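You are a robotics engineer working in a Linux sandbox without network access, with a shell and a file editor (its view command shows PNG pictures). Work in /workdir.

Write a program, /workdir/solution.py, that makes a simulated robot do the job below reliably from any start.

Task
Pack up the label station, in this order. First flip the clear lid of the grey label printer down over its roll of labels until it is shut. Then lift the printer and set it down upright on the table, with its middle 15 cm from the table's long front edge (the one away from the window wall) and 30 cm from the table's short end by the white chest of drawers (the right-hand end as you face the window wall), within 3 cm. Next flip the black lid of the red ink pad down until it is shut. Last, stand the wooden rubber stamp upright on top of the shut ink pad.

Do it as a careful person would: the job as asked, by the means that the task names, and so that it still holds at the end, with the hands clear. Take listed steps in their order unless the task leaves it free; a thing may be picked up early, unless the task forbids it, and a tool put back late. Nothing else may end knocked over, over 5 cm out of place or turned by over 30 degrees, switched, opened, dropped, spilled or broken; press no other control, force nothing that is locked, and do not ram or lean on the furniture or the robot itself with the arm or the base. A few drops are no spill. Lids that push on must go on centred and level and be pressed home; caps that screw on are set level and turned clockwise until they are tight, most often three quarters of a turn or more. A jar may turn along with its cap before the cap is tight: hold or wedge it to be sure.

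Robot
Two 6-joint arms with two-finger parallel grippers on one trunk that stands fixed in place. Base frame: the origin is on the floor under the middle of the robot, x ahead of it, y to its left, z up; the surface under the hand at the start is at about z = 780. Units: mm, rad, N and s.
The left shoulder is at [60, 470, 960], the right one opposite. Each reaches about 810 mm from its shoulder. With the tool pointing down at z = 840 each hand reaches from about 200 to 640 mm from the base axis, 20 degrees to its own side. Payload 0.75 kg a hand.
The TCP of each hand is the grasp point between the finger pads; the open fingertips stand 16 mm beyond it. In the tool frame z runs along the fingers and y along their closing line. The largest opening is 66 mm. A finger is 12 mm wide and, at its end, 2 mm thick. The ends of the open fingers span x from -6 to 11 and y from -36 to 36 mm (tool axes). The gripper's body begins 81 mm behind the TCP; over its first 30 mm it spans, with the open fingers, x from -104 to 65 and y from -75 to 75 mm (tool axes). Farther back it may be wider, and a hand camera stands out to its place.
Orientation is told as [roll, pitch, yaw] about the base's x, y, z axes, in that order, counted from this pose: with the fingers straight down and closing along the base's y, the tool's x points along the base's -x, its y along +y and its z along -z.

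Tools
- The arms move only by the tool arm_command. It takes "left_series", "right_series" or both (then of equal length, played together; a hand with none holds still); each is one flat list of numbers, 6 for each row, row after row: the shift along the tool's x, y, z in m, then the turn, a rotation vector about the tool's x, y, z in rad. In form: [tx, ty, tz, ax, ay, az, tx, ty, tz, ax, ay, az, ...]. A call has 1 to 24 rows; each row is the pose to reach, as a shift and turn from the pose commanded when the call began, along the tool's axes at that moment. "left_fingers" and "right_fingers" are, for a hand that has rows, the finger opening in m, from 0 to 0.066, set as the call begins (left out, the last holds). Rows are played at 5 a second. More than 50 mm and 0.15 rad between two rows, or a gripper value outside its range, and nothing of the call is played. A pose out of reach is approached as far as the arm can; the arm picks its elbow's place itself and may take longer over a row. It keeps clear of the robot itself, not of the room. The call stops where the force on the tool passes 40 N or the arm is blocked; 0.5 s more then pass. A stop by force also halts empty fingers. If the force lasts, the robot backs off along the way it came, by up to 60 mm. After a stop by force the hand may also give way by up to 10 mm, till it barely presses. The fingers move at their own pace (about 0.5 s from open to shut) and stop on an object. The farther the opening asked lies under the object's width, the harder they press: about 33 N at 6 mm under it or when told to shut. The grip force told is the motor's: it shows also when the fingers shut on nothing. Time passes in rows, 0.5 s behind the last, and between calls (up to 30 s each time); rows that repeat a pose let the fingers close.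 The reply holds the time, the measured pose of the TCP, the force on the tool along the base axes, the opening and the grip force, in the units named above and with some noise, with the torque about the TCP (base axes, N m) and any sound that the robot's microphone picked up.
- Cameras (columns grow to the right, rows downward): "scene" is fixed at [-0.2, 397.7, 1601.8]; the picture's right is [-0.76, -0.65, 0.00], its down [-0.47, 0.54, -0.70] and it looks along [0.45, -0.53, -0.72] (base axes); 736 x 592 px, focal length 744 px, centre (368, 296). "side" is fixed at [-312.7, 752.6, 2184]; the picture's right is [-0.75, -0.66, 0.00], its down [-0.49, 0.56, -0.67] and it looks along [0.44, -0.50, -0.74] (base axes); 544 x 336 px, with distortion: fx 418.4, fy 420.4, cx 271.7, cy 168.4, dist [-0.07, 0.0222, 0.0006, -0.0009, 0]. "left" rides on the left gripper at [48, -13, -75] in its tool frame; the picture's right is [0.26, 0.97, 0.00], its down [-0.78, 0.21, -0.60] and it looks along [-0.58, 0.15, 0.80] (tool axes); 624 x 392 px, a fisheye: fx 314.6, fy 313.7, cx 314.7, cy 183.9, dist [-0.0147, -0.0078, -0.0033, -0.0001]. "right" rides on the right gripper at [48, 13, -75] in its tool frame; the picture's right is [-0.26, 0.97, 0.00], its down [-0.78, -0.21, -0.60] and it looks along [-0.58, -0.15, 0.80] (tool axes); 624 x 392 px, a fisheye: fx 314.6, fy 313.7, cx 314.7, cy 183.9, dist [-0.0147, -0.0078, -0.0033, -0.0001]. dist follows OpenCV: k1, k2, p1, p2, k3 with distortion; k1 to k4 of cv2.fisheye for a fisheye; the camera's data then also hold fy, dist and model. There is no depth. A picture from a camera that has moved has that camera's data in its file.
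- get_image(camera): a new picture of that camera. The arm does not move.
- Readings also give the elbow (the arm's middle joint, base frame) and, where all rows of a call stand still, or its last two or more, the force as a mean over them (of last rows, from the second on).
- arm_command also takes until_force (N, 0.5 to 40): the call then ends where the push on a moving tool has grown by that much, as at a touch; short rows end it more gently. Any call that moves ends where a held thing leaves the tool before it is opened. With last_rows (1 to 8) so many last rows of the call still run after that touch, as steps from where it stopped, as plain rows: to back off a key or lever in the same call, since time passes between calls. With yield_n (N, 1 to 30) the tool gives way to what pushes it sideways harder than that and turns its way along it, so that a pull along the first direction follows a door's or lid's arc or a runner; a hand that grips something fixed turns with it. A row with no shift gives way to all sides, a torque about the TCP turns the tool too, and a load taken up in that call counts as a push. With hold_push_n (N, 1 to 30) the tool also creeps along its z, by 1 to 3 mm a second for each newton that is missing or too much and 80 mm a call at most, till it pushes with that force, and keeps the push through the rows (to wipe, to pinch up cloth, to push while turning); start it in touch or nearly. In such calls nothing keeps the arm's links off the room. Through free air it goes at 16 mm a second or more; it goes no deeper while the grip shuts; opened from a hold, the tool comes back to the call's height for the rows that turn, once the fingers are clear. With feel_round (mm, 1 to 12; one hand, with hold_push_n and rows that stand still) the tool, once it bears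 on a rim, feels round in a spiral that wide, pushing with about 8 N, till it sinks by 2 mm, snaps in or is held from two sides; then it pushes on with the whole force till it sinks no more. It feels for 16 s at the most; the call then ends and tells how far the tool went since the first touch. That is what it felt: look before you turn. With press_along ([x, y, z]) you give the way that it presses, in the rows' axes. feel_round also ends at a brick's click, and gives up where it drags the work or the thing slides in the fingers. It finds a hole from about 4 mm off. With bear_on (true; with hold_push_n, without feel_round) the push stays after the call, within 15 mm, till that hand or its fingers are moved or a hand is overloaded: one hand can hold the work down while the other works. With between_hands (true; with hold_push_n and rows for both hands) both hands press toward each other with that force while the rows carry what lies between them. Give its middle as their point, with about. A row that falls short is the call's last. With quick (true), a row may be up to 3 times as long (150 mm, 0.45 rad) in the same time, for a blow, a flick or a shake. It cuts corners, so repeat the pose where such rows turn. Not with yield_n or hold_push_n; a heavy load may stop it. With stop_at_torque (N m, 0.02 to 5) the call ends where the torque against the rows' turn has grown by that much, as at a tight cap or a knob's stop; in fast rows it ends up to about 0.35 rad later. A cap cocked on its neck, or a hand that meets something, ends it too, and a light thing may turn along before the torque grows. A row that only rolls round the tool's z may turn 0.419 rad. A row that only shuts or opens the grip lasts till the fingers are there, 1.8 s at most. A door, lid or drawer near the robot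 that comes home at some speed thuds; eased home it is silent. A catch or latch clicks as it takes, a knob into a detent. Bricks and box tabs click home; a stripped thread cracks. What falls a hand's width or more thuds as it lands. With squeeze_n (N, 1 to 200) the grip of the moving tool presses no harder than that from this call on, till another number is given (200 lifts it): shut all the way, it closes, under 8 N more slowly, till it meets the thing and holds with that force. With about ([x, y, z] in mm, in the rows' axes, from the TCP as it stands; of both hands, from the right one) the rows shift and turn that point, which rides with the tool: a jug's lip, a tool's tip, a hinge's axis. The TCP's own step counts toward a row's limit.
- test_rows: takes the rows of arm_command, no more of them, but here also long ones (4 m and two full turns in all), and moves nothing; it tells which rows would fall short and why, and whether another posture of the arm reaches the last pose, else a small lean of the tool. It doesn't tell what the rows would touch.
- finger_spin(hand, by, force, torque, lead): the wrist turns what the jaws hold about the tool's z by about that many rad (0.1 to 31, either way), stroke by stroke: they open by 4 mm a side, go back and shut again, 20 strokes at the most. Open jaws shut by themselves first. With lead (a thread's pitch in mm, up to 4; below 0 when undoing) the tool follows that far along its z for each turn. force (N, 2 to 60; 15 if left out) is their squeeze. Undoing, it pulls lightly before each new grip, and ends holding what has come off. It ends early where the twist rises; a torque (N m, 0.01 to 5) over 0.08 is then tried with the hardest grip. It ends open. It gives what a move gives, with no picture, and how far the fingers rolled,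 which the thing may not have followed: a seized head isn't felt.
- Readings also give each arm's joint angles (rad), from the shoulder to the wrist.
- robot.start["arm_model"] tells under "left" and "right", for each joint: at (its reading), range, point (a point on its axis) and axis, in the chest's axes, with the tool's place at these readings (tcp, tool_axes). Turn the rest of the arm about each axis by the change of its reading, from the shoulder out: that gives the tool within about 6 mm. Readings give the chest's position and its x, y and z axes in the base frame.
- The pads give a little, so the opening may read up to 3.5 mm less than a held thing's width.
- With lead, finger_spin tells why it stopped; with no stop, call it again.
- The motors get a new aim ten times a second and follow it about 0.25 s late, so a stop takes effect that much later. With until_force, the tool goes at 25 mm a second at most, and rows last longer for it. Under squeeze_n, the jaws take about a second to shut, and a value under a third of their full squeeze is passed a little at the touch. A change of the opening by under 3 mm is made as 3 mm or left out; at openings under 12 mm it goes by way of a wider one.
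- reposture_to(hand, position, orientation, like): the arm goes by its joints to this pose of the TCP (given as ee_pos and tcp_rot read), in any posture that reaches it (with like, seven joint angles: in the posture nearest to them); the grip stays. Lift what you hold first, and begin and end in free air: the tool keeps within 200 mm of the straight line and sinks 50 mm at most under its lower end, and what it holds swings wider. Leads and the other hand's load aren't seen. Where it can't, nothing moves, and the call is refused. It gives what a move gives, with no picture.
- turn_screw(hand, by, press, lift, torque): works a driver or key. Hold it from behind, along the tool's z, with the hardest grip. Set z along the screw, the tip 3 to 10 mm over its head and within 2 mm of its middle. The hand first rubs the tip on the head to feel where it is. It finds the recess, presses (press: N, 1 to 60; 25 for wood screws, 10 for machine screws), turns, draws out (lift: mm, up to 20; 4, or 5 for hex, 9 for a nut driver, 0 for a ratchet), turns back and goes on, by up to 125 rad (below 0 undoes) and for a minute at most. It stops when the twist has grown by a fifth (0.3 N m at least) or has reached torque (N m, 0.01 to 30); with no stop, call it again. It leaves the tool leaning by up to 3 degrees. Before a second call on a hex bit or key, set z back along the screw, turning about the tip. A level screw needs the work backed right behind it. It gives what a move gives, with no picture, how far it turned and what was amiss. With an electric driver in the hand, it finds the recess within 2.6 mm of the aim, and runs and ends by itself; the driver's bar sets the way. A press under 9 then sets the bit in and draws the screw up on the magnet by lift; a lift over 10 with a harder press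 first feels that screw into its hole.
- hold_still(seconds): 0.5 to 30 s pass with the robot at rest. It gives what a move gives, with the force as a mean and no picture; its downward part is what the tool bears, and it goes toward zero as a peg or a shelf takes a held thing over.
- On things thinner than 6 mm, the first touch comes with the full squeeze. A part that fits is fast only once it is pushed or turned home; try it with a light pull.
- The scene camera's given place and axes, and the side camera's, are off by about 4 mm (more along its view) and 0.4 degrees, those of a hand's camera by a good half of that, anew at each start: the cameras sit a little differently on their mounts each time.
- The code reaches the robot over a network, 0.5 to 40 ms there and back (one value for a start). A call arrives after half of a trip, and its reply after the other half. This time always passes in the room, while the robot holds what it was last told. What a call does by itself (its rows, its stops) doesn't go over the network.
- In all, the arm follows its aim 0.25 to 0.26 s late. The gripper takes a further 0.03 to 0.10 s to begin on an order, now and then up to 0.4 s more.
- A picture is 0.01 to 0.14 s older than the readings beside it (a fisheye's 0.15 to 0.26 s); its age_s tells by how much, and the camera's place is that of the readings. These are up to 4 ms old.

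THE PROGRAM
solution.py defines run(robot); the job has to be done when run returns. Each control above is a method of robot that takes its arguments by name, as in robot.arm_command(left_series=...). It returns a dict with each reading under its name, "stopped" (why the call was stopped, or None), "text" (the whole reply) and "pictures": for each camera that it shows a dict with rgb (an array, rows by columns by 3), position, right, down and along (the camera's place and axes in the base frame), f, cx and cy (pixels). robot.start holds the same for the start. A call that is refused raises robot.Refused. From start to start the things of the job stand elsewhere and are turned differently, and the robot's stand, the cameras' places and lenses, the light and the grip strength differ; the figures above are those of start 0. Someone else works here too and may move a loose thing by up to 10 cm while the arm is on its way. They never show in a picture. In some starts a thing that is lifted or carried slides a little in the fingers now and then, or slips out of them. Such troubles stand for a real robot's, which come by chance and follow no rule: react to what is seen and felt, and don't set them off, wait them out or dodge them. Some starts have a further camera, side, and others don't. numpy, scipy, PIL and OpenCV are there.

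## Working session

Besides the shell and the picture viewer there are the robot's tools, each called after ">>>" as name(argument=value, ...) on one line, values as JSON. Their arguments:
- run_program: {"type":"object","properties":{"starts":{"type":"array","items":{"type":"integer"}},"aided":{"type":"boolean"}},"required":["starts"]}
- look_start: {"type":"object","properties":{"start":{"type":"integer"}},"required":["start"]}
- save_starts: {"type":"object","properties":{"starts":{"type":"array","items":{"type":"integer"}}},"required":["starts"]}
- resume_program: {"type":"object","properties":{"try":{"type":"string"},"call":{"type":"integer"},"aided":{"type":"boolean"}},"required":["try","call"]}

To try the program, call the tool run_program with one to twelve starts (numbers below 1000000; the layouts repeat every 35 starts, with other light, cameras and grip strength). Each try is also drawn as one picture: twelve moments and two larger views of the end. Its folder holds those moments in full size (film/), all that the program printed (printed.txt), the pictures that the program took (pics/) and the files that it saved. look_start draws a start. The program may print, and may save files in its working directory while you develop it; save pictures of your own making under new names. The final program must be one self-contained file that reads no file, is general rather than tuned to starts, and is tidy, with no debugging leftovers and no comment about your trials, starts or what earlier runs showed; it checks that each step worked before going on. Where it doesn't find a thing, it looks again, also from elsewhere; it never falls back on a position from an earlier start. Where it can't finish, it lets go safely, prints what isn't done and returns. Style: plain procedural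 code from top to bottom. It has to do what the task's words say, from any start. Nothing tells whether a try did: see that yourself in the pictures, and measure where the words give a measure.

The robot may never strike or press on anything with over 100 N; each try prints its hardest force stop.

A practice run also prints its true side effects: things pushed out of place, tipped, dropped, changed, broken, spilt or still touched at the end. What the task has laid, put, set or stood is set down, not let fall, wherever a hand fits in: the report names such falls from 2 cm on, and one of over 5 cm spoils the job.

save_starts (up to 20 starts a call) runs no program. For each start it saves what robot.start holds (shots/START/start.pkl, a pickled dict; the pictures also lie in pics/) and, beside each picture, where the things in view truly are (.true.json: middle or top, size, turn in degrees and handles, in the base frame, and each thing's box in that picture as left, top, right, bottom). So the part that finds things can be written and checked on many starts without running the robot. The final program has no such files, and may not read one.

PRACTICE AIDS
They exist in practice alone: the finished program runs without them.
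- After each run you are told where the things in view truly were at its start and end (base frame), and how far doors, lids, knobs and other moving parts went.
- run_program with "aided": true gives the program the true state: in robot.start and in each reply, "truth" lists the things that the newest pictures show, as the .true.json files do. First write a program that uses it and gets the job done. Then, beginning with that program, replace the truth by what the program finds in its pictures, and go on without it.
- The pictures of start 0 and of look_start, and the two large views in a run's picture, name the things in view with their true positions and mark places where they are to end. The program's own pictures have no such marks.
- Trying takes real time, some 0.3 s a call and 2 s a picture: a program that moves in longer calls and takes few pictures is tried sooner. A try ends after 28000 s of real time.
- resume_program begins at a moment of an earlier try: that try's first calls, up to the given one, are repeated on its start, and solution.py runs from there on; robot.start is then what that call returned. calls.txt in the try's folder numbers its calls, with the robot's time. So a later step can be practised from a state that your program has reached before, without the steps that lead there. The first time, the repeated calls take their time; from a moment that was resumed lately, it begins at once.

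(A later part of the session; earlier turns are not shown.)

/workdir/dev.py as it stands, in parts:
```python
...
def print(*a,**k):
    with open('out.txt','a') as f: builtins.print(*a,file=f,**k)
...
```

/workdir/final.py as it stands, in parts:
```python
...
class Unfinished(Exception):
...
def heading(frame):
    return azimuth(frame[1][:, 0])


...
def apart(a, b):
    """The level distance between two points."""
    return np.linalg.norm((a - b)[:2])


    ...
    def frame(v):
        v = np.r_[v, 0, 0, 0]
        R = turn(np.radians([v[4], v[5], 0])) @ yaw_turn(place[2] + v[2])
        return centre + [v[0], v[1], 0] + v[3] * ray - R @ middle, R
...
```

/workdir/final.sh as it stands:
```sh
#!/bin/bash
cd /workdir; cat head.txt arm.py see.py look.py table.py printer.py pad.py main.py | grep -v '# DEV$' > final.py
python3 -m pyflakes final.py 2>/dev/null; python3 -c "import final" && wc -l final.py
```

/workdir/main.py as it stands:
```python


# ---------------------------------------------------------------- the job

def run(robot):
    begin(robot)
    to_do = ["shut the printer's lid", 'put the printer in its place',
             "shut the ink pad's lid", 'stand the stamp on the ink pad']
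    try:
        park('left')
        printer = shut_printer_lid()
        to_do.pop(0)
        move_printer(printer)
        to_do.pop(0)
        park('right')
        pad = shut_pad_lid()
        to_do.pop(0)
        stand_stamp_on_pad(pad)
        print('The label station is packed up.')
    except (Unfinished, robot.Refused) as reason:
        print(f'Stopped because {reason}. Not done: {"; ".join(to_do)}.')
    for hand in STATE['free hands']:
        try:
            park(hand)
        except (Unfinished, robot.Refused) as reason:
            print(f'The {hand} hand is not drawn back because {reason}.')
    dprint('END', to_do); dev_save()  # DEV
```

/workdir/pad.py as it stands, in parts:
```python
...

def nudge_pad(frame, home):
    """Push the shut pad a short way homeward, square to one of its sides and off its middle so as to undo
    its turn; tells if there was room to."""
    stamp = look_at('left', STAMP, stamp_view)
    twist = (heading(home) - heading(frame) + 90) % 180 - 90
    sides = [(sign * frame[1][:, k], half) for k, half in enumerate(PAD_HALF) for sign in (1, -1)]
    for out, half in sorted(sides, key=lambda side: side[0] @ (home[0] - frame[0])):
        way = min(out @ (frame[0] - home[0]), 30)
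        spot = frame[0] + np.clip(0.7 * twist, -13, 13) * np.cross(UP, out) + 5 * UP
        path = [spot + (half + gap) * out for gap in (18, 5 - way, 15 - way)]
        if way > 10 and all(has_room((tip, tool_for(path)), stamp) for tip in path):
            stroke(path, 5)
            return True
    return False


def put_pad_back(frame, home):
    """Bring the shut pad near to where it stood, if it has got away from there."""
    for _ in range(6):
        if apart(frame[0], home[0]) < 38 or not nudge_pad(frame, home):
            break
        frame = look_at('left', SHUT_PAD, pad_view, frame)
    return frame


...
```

>>> run_program(starts=[6004,6013,6022,6027], aided=true)

```text
start 6004: the program ran to its end; ended at 122 s after 52 calls; force stops 0; side effects: ink pad was pushed out of place; picture: runs/115_start6004/film.png
truly, at the start (base frame, mm): printer lid middle [569.0, -147.0, 890.0], turned to 105.0 degrees (shut 0.0, open 105.0); label printer middle [421.0, -147.0, 820.0], turned -90.0 degrees; sorting table top [706.0, 258.0, 780.0], turned -90.0 degrees; ink pad lid middle [484.0, 85.0, 822.0], turned to 100.3 degrees (shut 0.0, open 178.0); rubber stamp middle [414.0, 391.0, 819.0], turned -75.0 degrees; ink pad middle [436.0, 93.0, 787.0], turned -100.0 degrees; printer power switch middle [372.0, -107.0, 859.0], turned to -12.0 degrees (shut -12.0, open 12.0); print key middle [373.0, -187.0, 858.0], slid to -0.0 (shut 0.0, open 3.0); printer lid latch middle [408.0, -192.0, 864.0], slid to -0.0 (shut 0.0, open 6.0); label roll middle [465.0, -147.0, 828.0], turned 0.0 degrees
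truly, at the end (base frame, mm): printer lid middle [569.0, -147.0, 890.0], turned to 105.0 degrees (shut 0.0, open 105.0); label printer middle [421.0, -147.0, 820.0], turned -90.0 degrees; sorting table top [706.0, 258.0, 780.0], turned -90.0 degrees; ink pad lid middle [399.0, 131.0, 794.0], turned to -0.0 degrees (shut 0.0, open 178.0); rubber stamp middle [414.0, 391.0, 819.0], turned -75.0 degrees; ink pad middle [398.0, 131.0, 787.0], turned -85.0 degrees; printer power switch middle [372.0, -107.0, 859.0], turned to -12.0 degrees (shut -12.0, open 12.0); printer lid latch middle [408.0, -192.0, 864.0], slid to -0.0 (shut 0.0, open 6.0); print key middle [373.0, -187.0, 858.0], slid to -0.0 (shut 0.0, open 3.0); mailing bag middle [665.0, 241.0, 793.0], turned -164.0 degrees; label roll middle [465.0, -147.0, 828.0], turned 0.0 degrees; parcel scale tare button middle [655.0, -101.0, 809.0], slid to -0.0 (shut 0.0, open 2.0)
truly, parts that move: printer lid turns from 0 (shut) to 105 (open) degrees: 105 at the start, 105 to 105 on the way, 105 at the end; ink pad lid turns from 0 (shut) to 178 (open) degrees: 100.3 at the start, -0 to 100.3 on the way, -0 at the end; printer power switch turns from -12 (shut) to 12 (open) degrees: -12 at the start, -12 to -12 on the way, -12 at the end; print key slides from 0 (shut) to 3 (open) mm: -0 at the start, -0 to -0 on the way, -0 at the end; printer lid latch slides from 0 (shut) to 6 (open) mm: -0 at the start, -0 to -0 on the way, -0 at the end; parcel scale tare button slides from 0 (shut) to 2 (open) mm: -0 at the start, -0 to -0 on the way, -0 at the end
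NUDGES  (81 mm, 22 deg) (62 mm, 9 deg) (28 mm, 8 deg)

start 6013: the program ran to its end; ended at 156 s after 69 calls; force stops 0; side effects: ink pad was pushed out of place; picture: runs/115_start6013/film.png
truly, at the start (base frame, mm): printer lid middle [533.0, -97.0, 890.0], turned to 105.0 degrees (shut 0.0, open 105.0); label printer middle [385.0, -97.0, 820.0], turned -90.0 degrees; sorting table top [706.0, 307.0, 780.0], turned -90.0 degrees; ink pad lid middle [457.0, 111.0, 822.0], turned to 100.3 degrees (shut 0.0, open 178.0); rubber stamp middle [358.0, 429.0, 819.0], turned -134.0 degrees; ink pad middle [505.0, 118.0, 787.0], turned 98.0 degrees; printer power switch middle [336.0, -57.0, 859.0], turned to -12.0 degrees (shut -12.0, open 12.0); print key middle [337.0, -137.0, 858.0], slid to -0.0 (shut 0.0, open 3.0); printer lid latch middle [372.0, -142.0, 864.0], slid to -0.0 (shut 0.0, open 6.0); label roll middle [429.0, -97.0, 828.0], turned 0.0 degrees
truly, at the end (base frame, mm): printer lid middle [533.0, -97.0, 890.0], turned to 105.0 degrees (shut 0.0, open 105.0); label printer middle [385.0, -97.0, 820.0], turned -90.0 degrees; sorting table top [706.0, 307.0, 780.0], turned -90.0 degrees; ink pad lid middle [452.0, 176.0, 794.0], turned to -0.0 degrees (shut 0.0, open 178.0); rubber stamp middle [358.0, 429.0, 819.0], turned -134.0 degrees; ink pad middle [453.0, 176.0, 787.0], turned 115.0 degrees; printer power switch middle [336.0, -57.0, 859.0], turned to -12.0 degrees (shut -12.0, open 12.0); mailing bag middle [665.0, 291.0, 793.0], turned -164.0 degrees; label roll middle [429.0, -97.0, 828.0], turned 0.0 degrees; printer lid latch middle [372.0, -142.0, 864.0], slid to -0.0 (shut 0.0, open 6.0); print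 key middle [337.0, -137.0, 858.0], slid to -0.0 (shut 0.0, open 3.0); parcel scale tare button middle [655.0, -51.0, 809.0], slid to -0.0 (shut 0.0, open 2.0); parcel scale middle [770.0, 30.0, 794.0], turned -90.0 degrees
truly, parts that move: printer lid turns from 0 (shut) to 105 (open) degrees: 105 at the start, 105 to 105 on the way, 105 at the end; ink pad lid turns from 0 (shut) to 178 (open) degrees: 100.3 at the start, -0 to 100.3 on the way, -0 at the end; printer power switch turns from -12 (shut) to 12 (open) degrees: -12 at the start, -12 to -12 on the way, -12 at the end; print key slides from 0 (shut) to 3 (open) mm: -0 at the start, -0 to -0 on the way, -0 at the end; printer lid latch slides from 0 (shut) to 6 (open) mm: -0 at the start, -0 to -0 on the way, -0 at the end; parcel scale tare button slides from 0 (shut) to 2 (open) mm: -0 at the start, -0 to -0 on the way, -0 at the end
NUDGES  (81 mm, 22 deg) (61 mm, 22 deg) (40 mm, 5 deg) (13 mm, 4 deg)

start 6022: the program ran to its end; ended at 62 s after 36 calls; force stops 0; side effects: ink pad was pushed out of place; picture: runs/115_start6022/film.png
truly, at the start (base frame, mm): printer lid middle [559.0, -88.0, 890.0], turned to 105.0 degrees (shut 0.0, open 105.0); label printer middle [411.0, -88.0, 820.0], turned -90.0 degrees; sorting table top [656.0, 307.0, 780.0], turned -90.0 degrees; ink pad lid middle [363.0, 214.0, 822.0], turned to 100.3 degrees (shut 0.0, open 178.0); rubber stamp middle [272.0, 399.0, 819.0], turned -124.0 degrees; ink pad middle [323.0, 187.0, 787.0], turned -56.0 degrees; printer power switch middle [362.0, -48.0, 859.0], turned to -12.0 degrees (shut -12.0, open 12.0); print key middle [363.0, -128.0, 858.0], slid to -0.0 (shut 0.0, open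 3.0); printer lid latch middle [398.0, -133.0, 864.0], slid to -0.0 (shut 0.0, open 6.0); label roll middle [455.0, -88.0, 828.0], turned 0.0 degrees; mailing bag middle [615.0, 291.0, 793.0], turned -164.0 degrees
truly, at the end (base frame, mm): printer lid middle [559.0, -88.0, 890.0], turned to 105.0 degrees (shut 0.0, open 105.0); label printer middle [411.0, -88.0, 820.0], turned -90.0 degrees; sorting table top [656.0, 307.0, 780.0], turned -90.0 degrees; ink pad lid middle [367.0, 229.0, 794.0], turned to -0.0 degrees (shut 0.0, open 178.0); rubber stamp middle [272.0, 399.0, 819.0], turned -124.0 degrees; ink pad middle [367.0, 228.0, 787.0], turned -44.0 degrees; printer power switch middle [362.0, -48.0, 859.0], turned to -12.0 degrees (shut -12.0, open 12.0); mailing bag middle [615.0, 291.0, 793.0], turned -164.0 degrees; printer lid latch middle [398.0, -133.0, 864.0], slid to -0.0 (shut 0.0, open 6.0); print key middle [363.0, -128.0, 858.0], slid to -0.0 (shut 0.0, open 3.0); label roll middle [455.0, -88.0, 828.0], turned 0.0 degrees; parcel scale tare button middle [605.0, -51.0, 809.0], slid to -0.0 (shut 0.0, open 2.0); delivery card middle [580.0, -210.0, 780.0], turned -90.0 degrees
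truly, parts that move: printer lid turns from 0 (shut) to 105 (open) degrees: 105 at the start, 105 to 105 on the way, 105 at the end; ink pad lid turns from 0 (shut) to 178 (open) degrees: 100.3 at the start, -0 to 100.3 on the way, -0 at the end; printer power switch turns from -12 (shut) to 12 (open) degrees: -12 at the start, -12 to -12 on the way, -12 at the end; print key slides from 0 (shut) to 3 (open) mm: -0 at the start, -0 to -0 on the way, -0 at the end; printer lid latch slides from 0 (shut) to 6 (open) mm: -0 at the start, -0 to -0 on the way, -0 at the end; parcel scale tare button slides from 0 (shut) to 2 (open) mm: -0 at the start, -0 to -0 on the way, -0 at the end
NUDGES  (81 mm, 22 deg) (48 mm, 17 deg) (15 mm, 11 deg)

start 6027: the program ran to its end; ended at 102 s after 45 calls; force stops 0; side effects: ink pad was pushed out of place; picture: runs/115_start6027/film.png
truly, at the start (base frame, mm): printer lid middle [498.0, -135.0, 890.0], turned to 105.0 degrees (shut 0.0, open 105.0); label printer middle [350.0, -135.0, 820.0], turned -90.0 degrees; sorting table top [656.0, 208.0, 780.0], turned -90.0 degrees; ink pad lid middle [337.0, 33.0, 822.0], turned to 100.3 degrees (shut 0.0, open 178.0); rubber stamp middle [346.0, 360.0, 819.0], turned 102.0 degrees; ink pad middle [381.0, 13.0, 787.0], turned 65.0 degrees; printer lid latch middle [337.0, -180.0, 864.0], slid to -0.0 (shut 0.0, open 6.0); print key middle [302.0, -175.0, 858.0], slid to -0.0 (shut 0.0, open 3.0); printer power switch middle [301.0, -95.0, 859.0], turned to -12.0 degrees (shut -12.0, open 12.0); label roll middle [394.0, -135.0, 828.0], turned 0.0 degrees; parcel scale tare button middle [605.0, -151.0, 809.0], slid to -0.0 (shut 0.0, open 2.0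); mailing bag middle [615.0, 191.0, 793.0], turned -164.0 degrees; delivery card middle [580.0, -310.0, 780.0], turned -90.0 degrees
truly, at the end (base frame, mm): printer lid middle [498.0, -135.0, 890.0], turned to 105.0 degrees (shut 0.0, open 105.0); label printer middle [350.0, -135.0, 820.0], turned -90.0 degrees; sorting table top [656.0, 208.0, 780.0], turned -90.0 degrees; ink pad lid middle [409.0, 83.0, 794.0], turned to -0.0 degrees (shut 0.0, open 178.0); rubber stamp middle [346.0, 360.0, 819.0], turned 102.0 degrees; ink pad middle [410.0, 83.0, 787.0], turned 66.0 degrees; printer power switch middle [301.0, -95.0, 859.0], turned to -12.0 degrees (shut -12.0, open 12.0); label roll middle [394.0, -135.0, 828.0], turned 0.0 degrees; mailing bag middle [615.0, 191.0, 793.0], turned -164.0 degrees; printer lid latch middle [337.0, -180.0, 864.0], slid to -0.0 (shut 0.0, open 6.0); print key middle [302.0, -175.0, 858.0], slid to -0.0 (shut 0.0, open 3.0); parcel scale tare button middle [605.0, -151.0, 809.0], slid to -0.0 (shut 0.0, open 2.0); delivery card middle [580.0, -310.0, 780.0], turned -90.0 degrees; parcel scale middle [720.0, -70.0, 794.0], turned -90.0 degrees; mailing bag middle [647.0, 425.0, 795.0], turned -70.0 degrees
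truly, parts that move: printer lid turns from 0 (shut) to 105 (open) degrees: 105 at the start, 105 to 105 on the way, 105 at the end; ink pad lid turns from 0 (shut) to 178 (open) degrees: 100.3 at the start, -0 to 100.3 on the way, -0 at the end; printer lid latch slides from 0 (shut) to 6 (open) mm: -0 at the start, -0 to -0 on the way, -0 at the end; print key slides from 0 (shut) to 3 (open) mm: -0 at the start, -0 to -0 on the way, -0 at the end; printer power switch turns from -12 (shut) to 12 (open) degrees: -12 at the start, -12 to -12 on the way, -12 at the end; parcel scale tare button slides from 0 (shut) to 2 (open) mm: -0 at the start, -0 to -0 on the way, -0 at the end
NUDGES  (81 mm, 22 deg) (52 mm, 22 deg) (35 mm, 21 deg)
```

```bash
cd /workdir && python3 - <<'E'
def sub(f,a,b):
    s=open(f).read(); assert s.count(a)==1,(f,a); open(f,'w').write(s.replace(a,b))
sub('pad.py','''def nudge_pad(frame, home):''','''def twist(frame, home):
    """The turn in degrees that would square the shut pad with its home."""
    return (heading(home) - heading(frame) + 90) % 180 - 90


def nudge_pad(frame, home):''')
sub('pad.py','''    twist = (heading(home) - heading(frame) + 90) % 180 - 90
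''','')
sub('pad.py',"np.clip(0.7 * twist, -13, 13)","np.clip(0.7 * twist(frame, home), -13, 13)")
sub('pad.py',"if apart(frame[0], home[0]) < 38 or not nudge_pad(frame, home):","if (apart(frame[0], home[0]) < 38 and abs(twist(frame, home)) < 22) or not nudge_pad(frame, home):")
E
./final.sh; awk 'length>120' final.py; sed -n '/^def twist/,/^def knob_pose/p' final.py; cat > solution.py <<'E'
def run(robot):
    print(robot.start.get('stopped'))
    print([robot.start.get(k) for k in ('time', 'right_ee_pos', 'right_ft_force', 'right_grip_width', 'right_gripper_force')])
E
```

```text
1197 final.py
def twist(frame, home):
    """The turn in degrees that would square the shut pad with its home."""
    return (heading(home) - heading(frame) + 90) % 180 - 90


def nudge_pad(frame, home):
    """Push the shut pad a short way homeward, square to one of its sides and off its middle so as to undo
    its turn; tells if there was room to."""
    stamp = look_at('left', STAMP, stamp_view)
    sides = [(sign * frame[1][:, k], half) for k, half in enumerate(PAD_HALF) for sign in (1, -1)]
    for out, half in sorted(sides, key=lambda side: side[0] @ (home[0] - frame[0])):
        way = min(out @ (frame[0] - home[0]), 30)
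        spot = frame[0] + np.clip(0.7 * twist(frame, home), -13, 13) * np.cross(UP, out) + 5 * UP
        path = [spot + (half + gap) * out for gap in (18, 5 - way, 15 - way)]
        if way > 10 and all(has_room((tip, tool_for(path)), stamp) for tip in path):
            stroke(path, 5)
            return True
    return False


def put_pad_back(frame, home):
    """Bring the shut pad near to where it stood, if it has got away from there."""
    for _ in range(6):
        if (apart(frame[0], home[0]) < 38 and abs(twist(frame, home)) < 22) or not nudge_pad(frame, home):
            break
        frame = look_at('left', SHUT_PAD, pad_view, frame)
    return frame


def shut_pad_lid():
    home = frame = look_at('left', OPEN_PAD, pad_view)
    for _ in range(6):
        raised = STATE['lid angle'] == FLAT and raise_flat_lid(frame, home)
        if not raised:
            flip_pad_lid(frame)
        frame = look_at('left', ANY_PAD, pad_view, raised or frame)
        if STATE['lid angle'] == 0:
            return put_pad_back(frame, home)
    raise Unfinished("the ink pad's lid does not shut")


def knob_pose(point, pitch, lift):
```

>>> resume_program(try="114_start6028", call=32)

```text
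start 6028: the program ran to its end; ended at 59 s after 0 calls; force stops 0; side effects: printer lid is still touched; picture: runs/116_start6028/film.png
truly, at the start (base frame, mm): printer lid middle [578.0, -139.0, 890.0], turned to 105.0 degrees (shut 0.0, open 105.0); label printer middle [430.0, -139.0, 820.0], turned -90.0 degrees; sorting table top [706.0, 308.0, 780.0], turned -90.0 degrees; ink pad lid middle [476.0, 179.0, 822.0], turned to 100.3 degrees (shut 0.0, open 178.0); rubber stamp middle [318.0, 245.0, 819.0], turned -43.0 degrees; ink pad middle [438.0, 209.0, 787.0], turned -128.0 degrees; printer power switch middle [381.0, -99.0, 859.0], turned to -12.0 degrees (shut -12.0, open 12.0); print key middle [382.0, -179.0, 858.0], slid to -0.0 (shut 0.0, open 3.0); printer lid latch middle [417.0, -184.0, 864.0], slid to -0.0 (shut 0.0, open 6.0); label roll middle [474.0, -139.0, 828.0], turned 0.0 degrees
truly, at the end (base frame, mm): printer lid middle [477.0, -202.0, 868.0], turned to -0.0 degrees (shut 0.0, open 105.0); label printer middle [422.0, -202.0, 820.0], turned -90.0 degrees; sorting table top [706.0, 308.0, 780.0], turned -90.0 degrees; ink pad lid middle [476.0, 179.0, 822.0], turned to 100.3 degrees (shut 0.0, open 178.0); rubber stamp middle [318.0, 245.0, 819.0], turned -43.0 degrees; ink pad middle [438.0, 209.0, 787.0], turned -128.0 degrees; printer lid latch middle [409.0, -247.0, 864.0], slid to -0.0 (shut 0.0, open 6.0); print key middle [374.0, -242.0, 858.0], slid to -0.0 (shut 0.0, open 3.0); printer power switch middle [374.0, -162.0, 859.0], turned to -12.0 degrees (shut -12.0, open 12.0); label roll middle [466.0, -201.0, 828.0], turned 0.0 degrees; delivery card middle [630.0, -210.0, 780.0],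 turned -90.0 degrees; parcel scale tare button middle [655.0, -51.0, 809.0], slid to -0.0 (shut 0.0, open 2.0); parcel scale middle [770.0, 30.0, 794.0], turned -90.0 degrees
truly, parts that move: printer lid turns from 0 (shut) to 105 (open) degrees: 105 at the start, -0 to 105 on the way, -0 at the end; ink pad lid turns from 0 (shut) to 178 (open) degrees: 100.3 at the start, 100.3 to 100.3 on the way, 100.3 at the end; printer power switch turns from -12 (shut) to 12 (open) degrees: -12 at the start, -12 to -12 on the way, -12 at the end; print key slides from 0 (shut) to 3 (open) mm: -0 at the start, -0 to -0 on the way, -0 at the end; printer lid latch slides from 0 (shut) to 6 (open) mm: -0 at the start, -0 to 2.3 on the way, -0 at the end; parcel scale tare button slides from 0 (shut) to 2 (open) mm: -0 at the start, -0 to -0 on the way, -0 at the end; clear key slides from 0 (shut) to 3 (open) mm: -0 at the start, -0 to -0 on the way, -0 at the end
None
[59.0, [416.3, -200.3, 878.6], [6.3, 10.2, 4.1], 48.1, 24.4]
```

```bash
cd /workdir && cp final.py solution.py && mkdir -p old/c8 && cp arm.py see.py look.py table.py printer.py pad.py main.py head.txt final.py old/c8/ && md5sum solution.py
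```

```text
92882cf470c544d98fd9dfbd6a8e99b9  solution.py
```

```bash
cd /workdir && ls runs/114_start6028/pics/*_right.png | xargs -n1 basename | tr '\n' ' '; cat > solution.py <<'E'
def run(robot):
    print(robot.start.get('stopped'))
    print([robot.start.get(k) for k in ('time', 'right_ee_pos', 'right_ft_force', 'right_grip_width', 'right_gripper_force')])
E
```

```text
000_right.png 004_right.png 007_right.png 017_right.png 019_right.png 022_right.png 045_right.png 049_right.png 051_right.png 054_right.png 076_right.png 078_right.png 
```

>>> resume_program(try="114_start6028", call=35)

```text
start 6028: the program ran to its end; ended at 66 s after 0 calls; force stops 0; side effects: printer lid is still touched; picture: runs/117_start6028/film.png
truly, at the start (base frame, mm): printer lid middle [578.0, -139.0, 890.0], turned to 105.0 degrees (shut 0.0, open 105.0); label printer middle [430.0, -139.0, 820.0], turned -90.0 degrees; sorting table top [706.0, 308.0, 780.0], turned -90.0 degrees; ink pad lid middle [476.0, 179.0, 822.0], turned to 100.3 degrees (shut 0.0, open 178.0); rubber stamp middle [318.0, 245.0, 819.0], turned -43.0 degrees; ink pad middle [438.0, 209.0, 787.0], turned -128.0 degrees; printer power switch middle [381.0, -99.0, 859.0], turned to -12.0 degrees (shut -12.0, open 12.0); print key middle [382.0, -179.0, 858.0], slid to -0.0 (shut 0.0, open 3.0); printer lid latch middle [417.0, -184.0, 864.0], slid to -0.0 (shut 0.0, open 6.0); label roll middle [474.0, -139.0, 828.0], turned 0.0 degrees
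truly, at the end (base frame, mm): printer lid middle [474.0, -205.0, 877.0], turned to 0.3 degrees (shut 0.0, open 105.0); label printer middle [420.0, -193.0, 830.0], turned -93.0 degrees; sorting table top [706.0, 308.0, 780.0], turned -90.0 degrees; ink pad lid middle [476.0, 179.0, 822.0], turned to 100.3 degrees (shut 0.0, open 178.0); rubber stamp middle [318.0, 245.0, 819.0], turned -43.0 degrees; ink pad middle [438.0, 209.0, 787.0], turned -128.0 degrees; printer lid latch middle [404.0, -245.0, 865.0], slid to -0.0 (shut 0.0, open 6.0); printer power switch middle [373.0, -159.0, 877.0], turned to -12.0 degrees (shut -12.0, open 12.0); print key middle [369.0, -237.0, 860.0], slid to -0.0 (shut 0.0, open 3.0); label roll middle [463.0, -196.0, 838.0], turned 45.0 degrees; delivery card middle [630.0, -210.0, 780.0], turned -90.0 degrees; parcel scale tare button middle [655.0, -51.0, 809.0], slid to -0.0 (shut 0.0, open 2.0); parcel scale middle [770.0, 30.0, 794.0], turned -90.0 degrees
truly, parts that move: printer lid turns from 0 (shut) to 105 (open) degrees: 105 at the start, -0 to 105 on the way, 0.3 at the end; ink pad lid turns from 0 (shut) to 178 (open) degrees: 100.3 at the start, 100.3 to 100.3 on the way, 100.3 at the end; printer power switch turns from -12 (shut) to 12 (open) degrees: -12 at the start, -12 to -12 on the way, -12 at the end; print key slides from 0 (shut) to 3 (open) mm: -0 at the start, -0 to -0 on the way, -0 at the end; printer lid latch slides from 0 (shut) to 6 (open) mm: -0 at the start, -0 to -0 on the way, -0 at the end; parcel scale tare button slides from 0 (shut) to 2 (open) mm: -0 at the start, -0 to -0 on the way, -0 at the end
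None
[66.4, [414.3, -203.4, 898.2], [3.6, 1.8, -20.9], 55.1, 0.6]
```

>>> resume_program(try="114_start6028", call=37)

```text
start 6028: the program ran to its end; ended at 70 s after 0 calls; force stops 1, the hardest at 40 N; side effects: printer lid is still touched; picture: runs/118_start6028/film.png
truly, at the start (base frame, mm): printer lid middle [578.0, -139.0, 890.0], turned to 105.0 degrees (shut 0.0, open 105.0); label printer middle [430.0, -139.0, 820.0], turned -90.0 degrees; sorting table top [706.0, 308.0, 780.0], turned -90.0 degrees; ink pad lid middle [476.0, 179.0, 822.0], turned to 100.3 degrees (shut 0.0, open 178.0); rubber stamp middle [318.0, 245.0, 819.0], turned -43.0 degrees; ink pad middle [438.0, 209.0, 787.0], turned -128.0 degrees; printer power switch middle [381.0, -99.0, 859.0], turned to -12.0 degrees (shut -12.0, open 12.0); print key middle [382.0, -179.0, 858.0], slid to -0.0 (shut 0.0, open 3.0); printer lid latch middle [417.0, -184.0, 864.0], slid to -0.0 (shut 0.0, open 6.0); label roll middle [474.0, -139.0, 828.0], turned 0.0 degrees
truly, at the end (base frame, mm): printer lid middle [477.0, -196.0, 875.0], turned to -0.0 degrees (shut 0.0, open 105.0); label printer middle [423.0, -186.0, 827.0], turned -94.0 degrees; sorting table top [706.0, 308.0, 780.0], turned -90.0 degrees; ink pad lid middle [476.0, 179.0, 822.0], turned to 100.3 degrees (shut 0.0, open 178.0); rubber stamp middle [318.0, 245.0, 819.0], turned -43.0 degrees; ink pad middle [438.0, 209.0, 787.0], turned -128.0 degrees; printer lid latch middle [407.0, -236.0, 865.0], slid to -0.0 (shut 0.0, open 6.0); print key middle [372.0, -228.0, 860.0], slid to -0.0 (shut 0.0, open 3.0); printer power switch middle [377.0, -149.0, 872.0], turned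 to -12.0 degrees (shut -12.0, open 12.0); label roll middle [466.0, -193.0, 835.0], turned 33.0 degrees; delivery card middle [630.0, -210.0, 780.0], turned -90.0 degrees; parcel scale tare button middle [655.0, -51.0, 809.0], slid to -0.0 (shut 0.0, open 2.0); parcel scale middle [770.0, 30.0, 794.0], turned -90.0 degrees
truly, parts that move: printer lid turns from 0 (shut) to 105 (open) degrees: 105 at the start, -0 to 105 on the way, -0 at the end; ink pad lid turns from 0 (shut) to 178 (open) degrees: 100.3 at the start, 100.3 to 100.3 on the way, 100.3 at the end; printer power switch turns from -12 (shut) to 12 (open) degrees: -12 at the start, -12 to -12 on the way, -12 at the end; print key slides from 0 (shut) to 3 (open) mm: -0 at the start, -0 to -0 on the way, -0 at the end; printer lid latch slides from 0 (shut) to 6 (open) mm: -0 at the start, -0 to -0 on the way, -0 at the end; parcel scale tare button slides from 0 (shut) to 2 (open) mm: -0 at the start, -0 to -0 on the way, -0 at the end
stopped in row 14 (right hand): the force on the tool passed its limit at 40 N (the readings are from after the stop); the commanded pose is now the measured one
[69.8, [419.3, -194.9, 897.8], [13.6, 16.5, 4.3], 56.6, 4.5]
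```

```bash
cd /workdir && cp final.py solution.py && md5sum solution.py
```

```text
92882cf470c544d98fd9dfbd6a8e99b9  solution.py
```

```bash
cd /workdir && cmp final.py solution.py && grep -c -i -E "DEV|truth|dprint|open\(|pickle" solution.py; python3 - <<'E'
import ast,re
s=open('/workdir/solution.py').read(); t=ast.parse(s)
names=[n.name for n in t.body if isinstance(n,(ast.FunctionDef,ast.ClassDef))]+[x.id for n in t.body if isinstance(n,ast.Assign) for x in n.targets if isinstance(x,ast.Name)]
print('unused:',[n for n in names if len(re.findall(r'\b'+n+r'\b',s))<2], 'twice:',[n for n in set(names) if names.count(n)>1])
E
```

```text
0
unused: ['run'] twice: []
```

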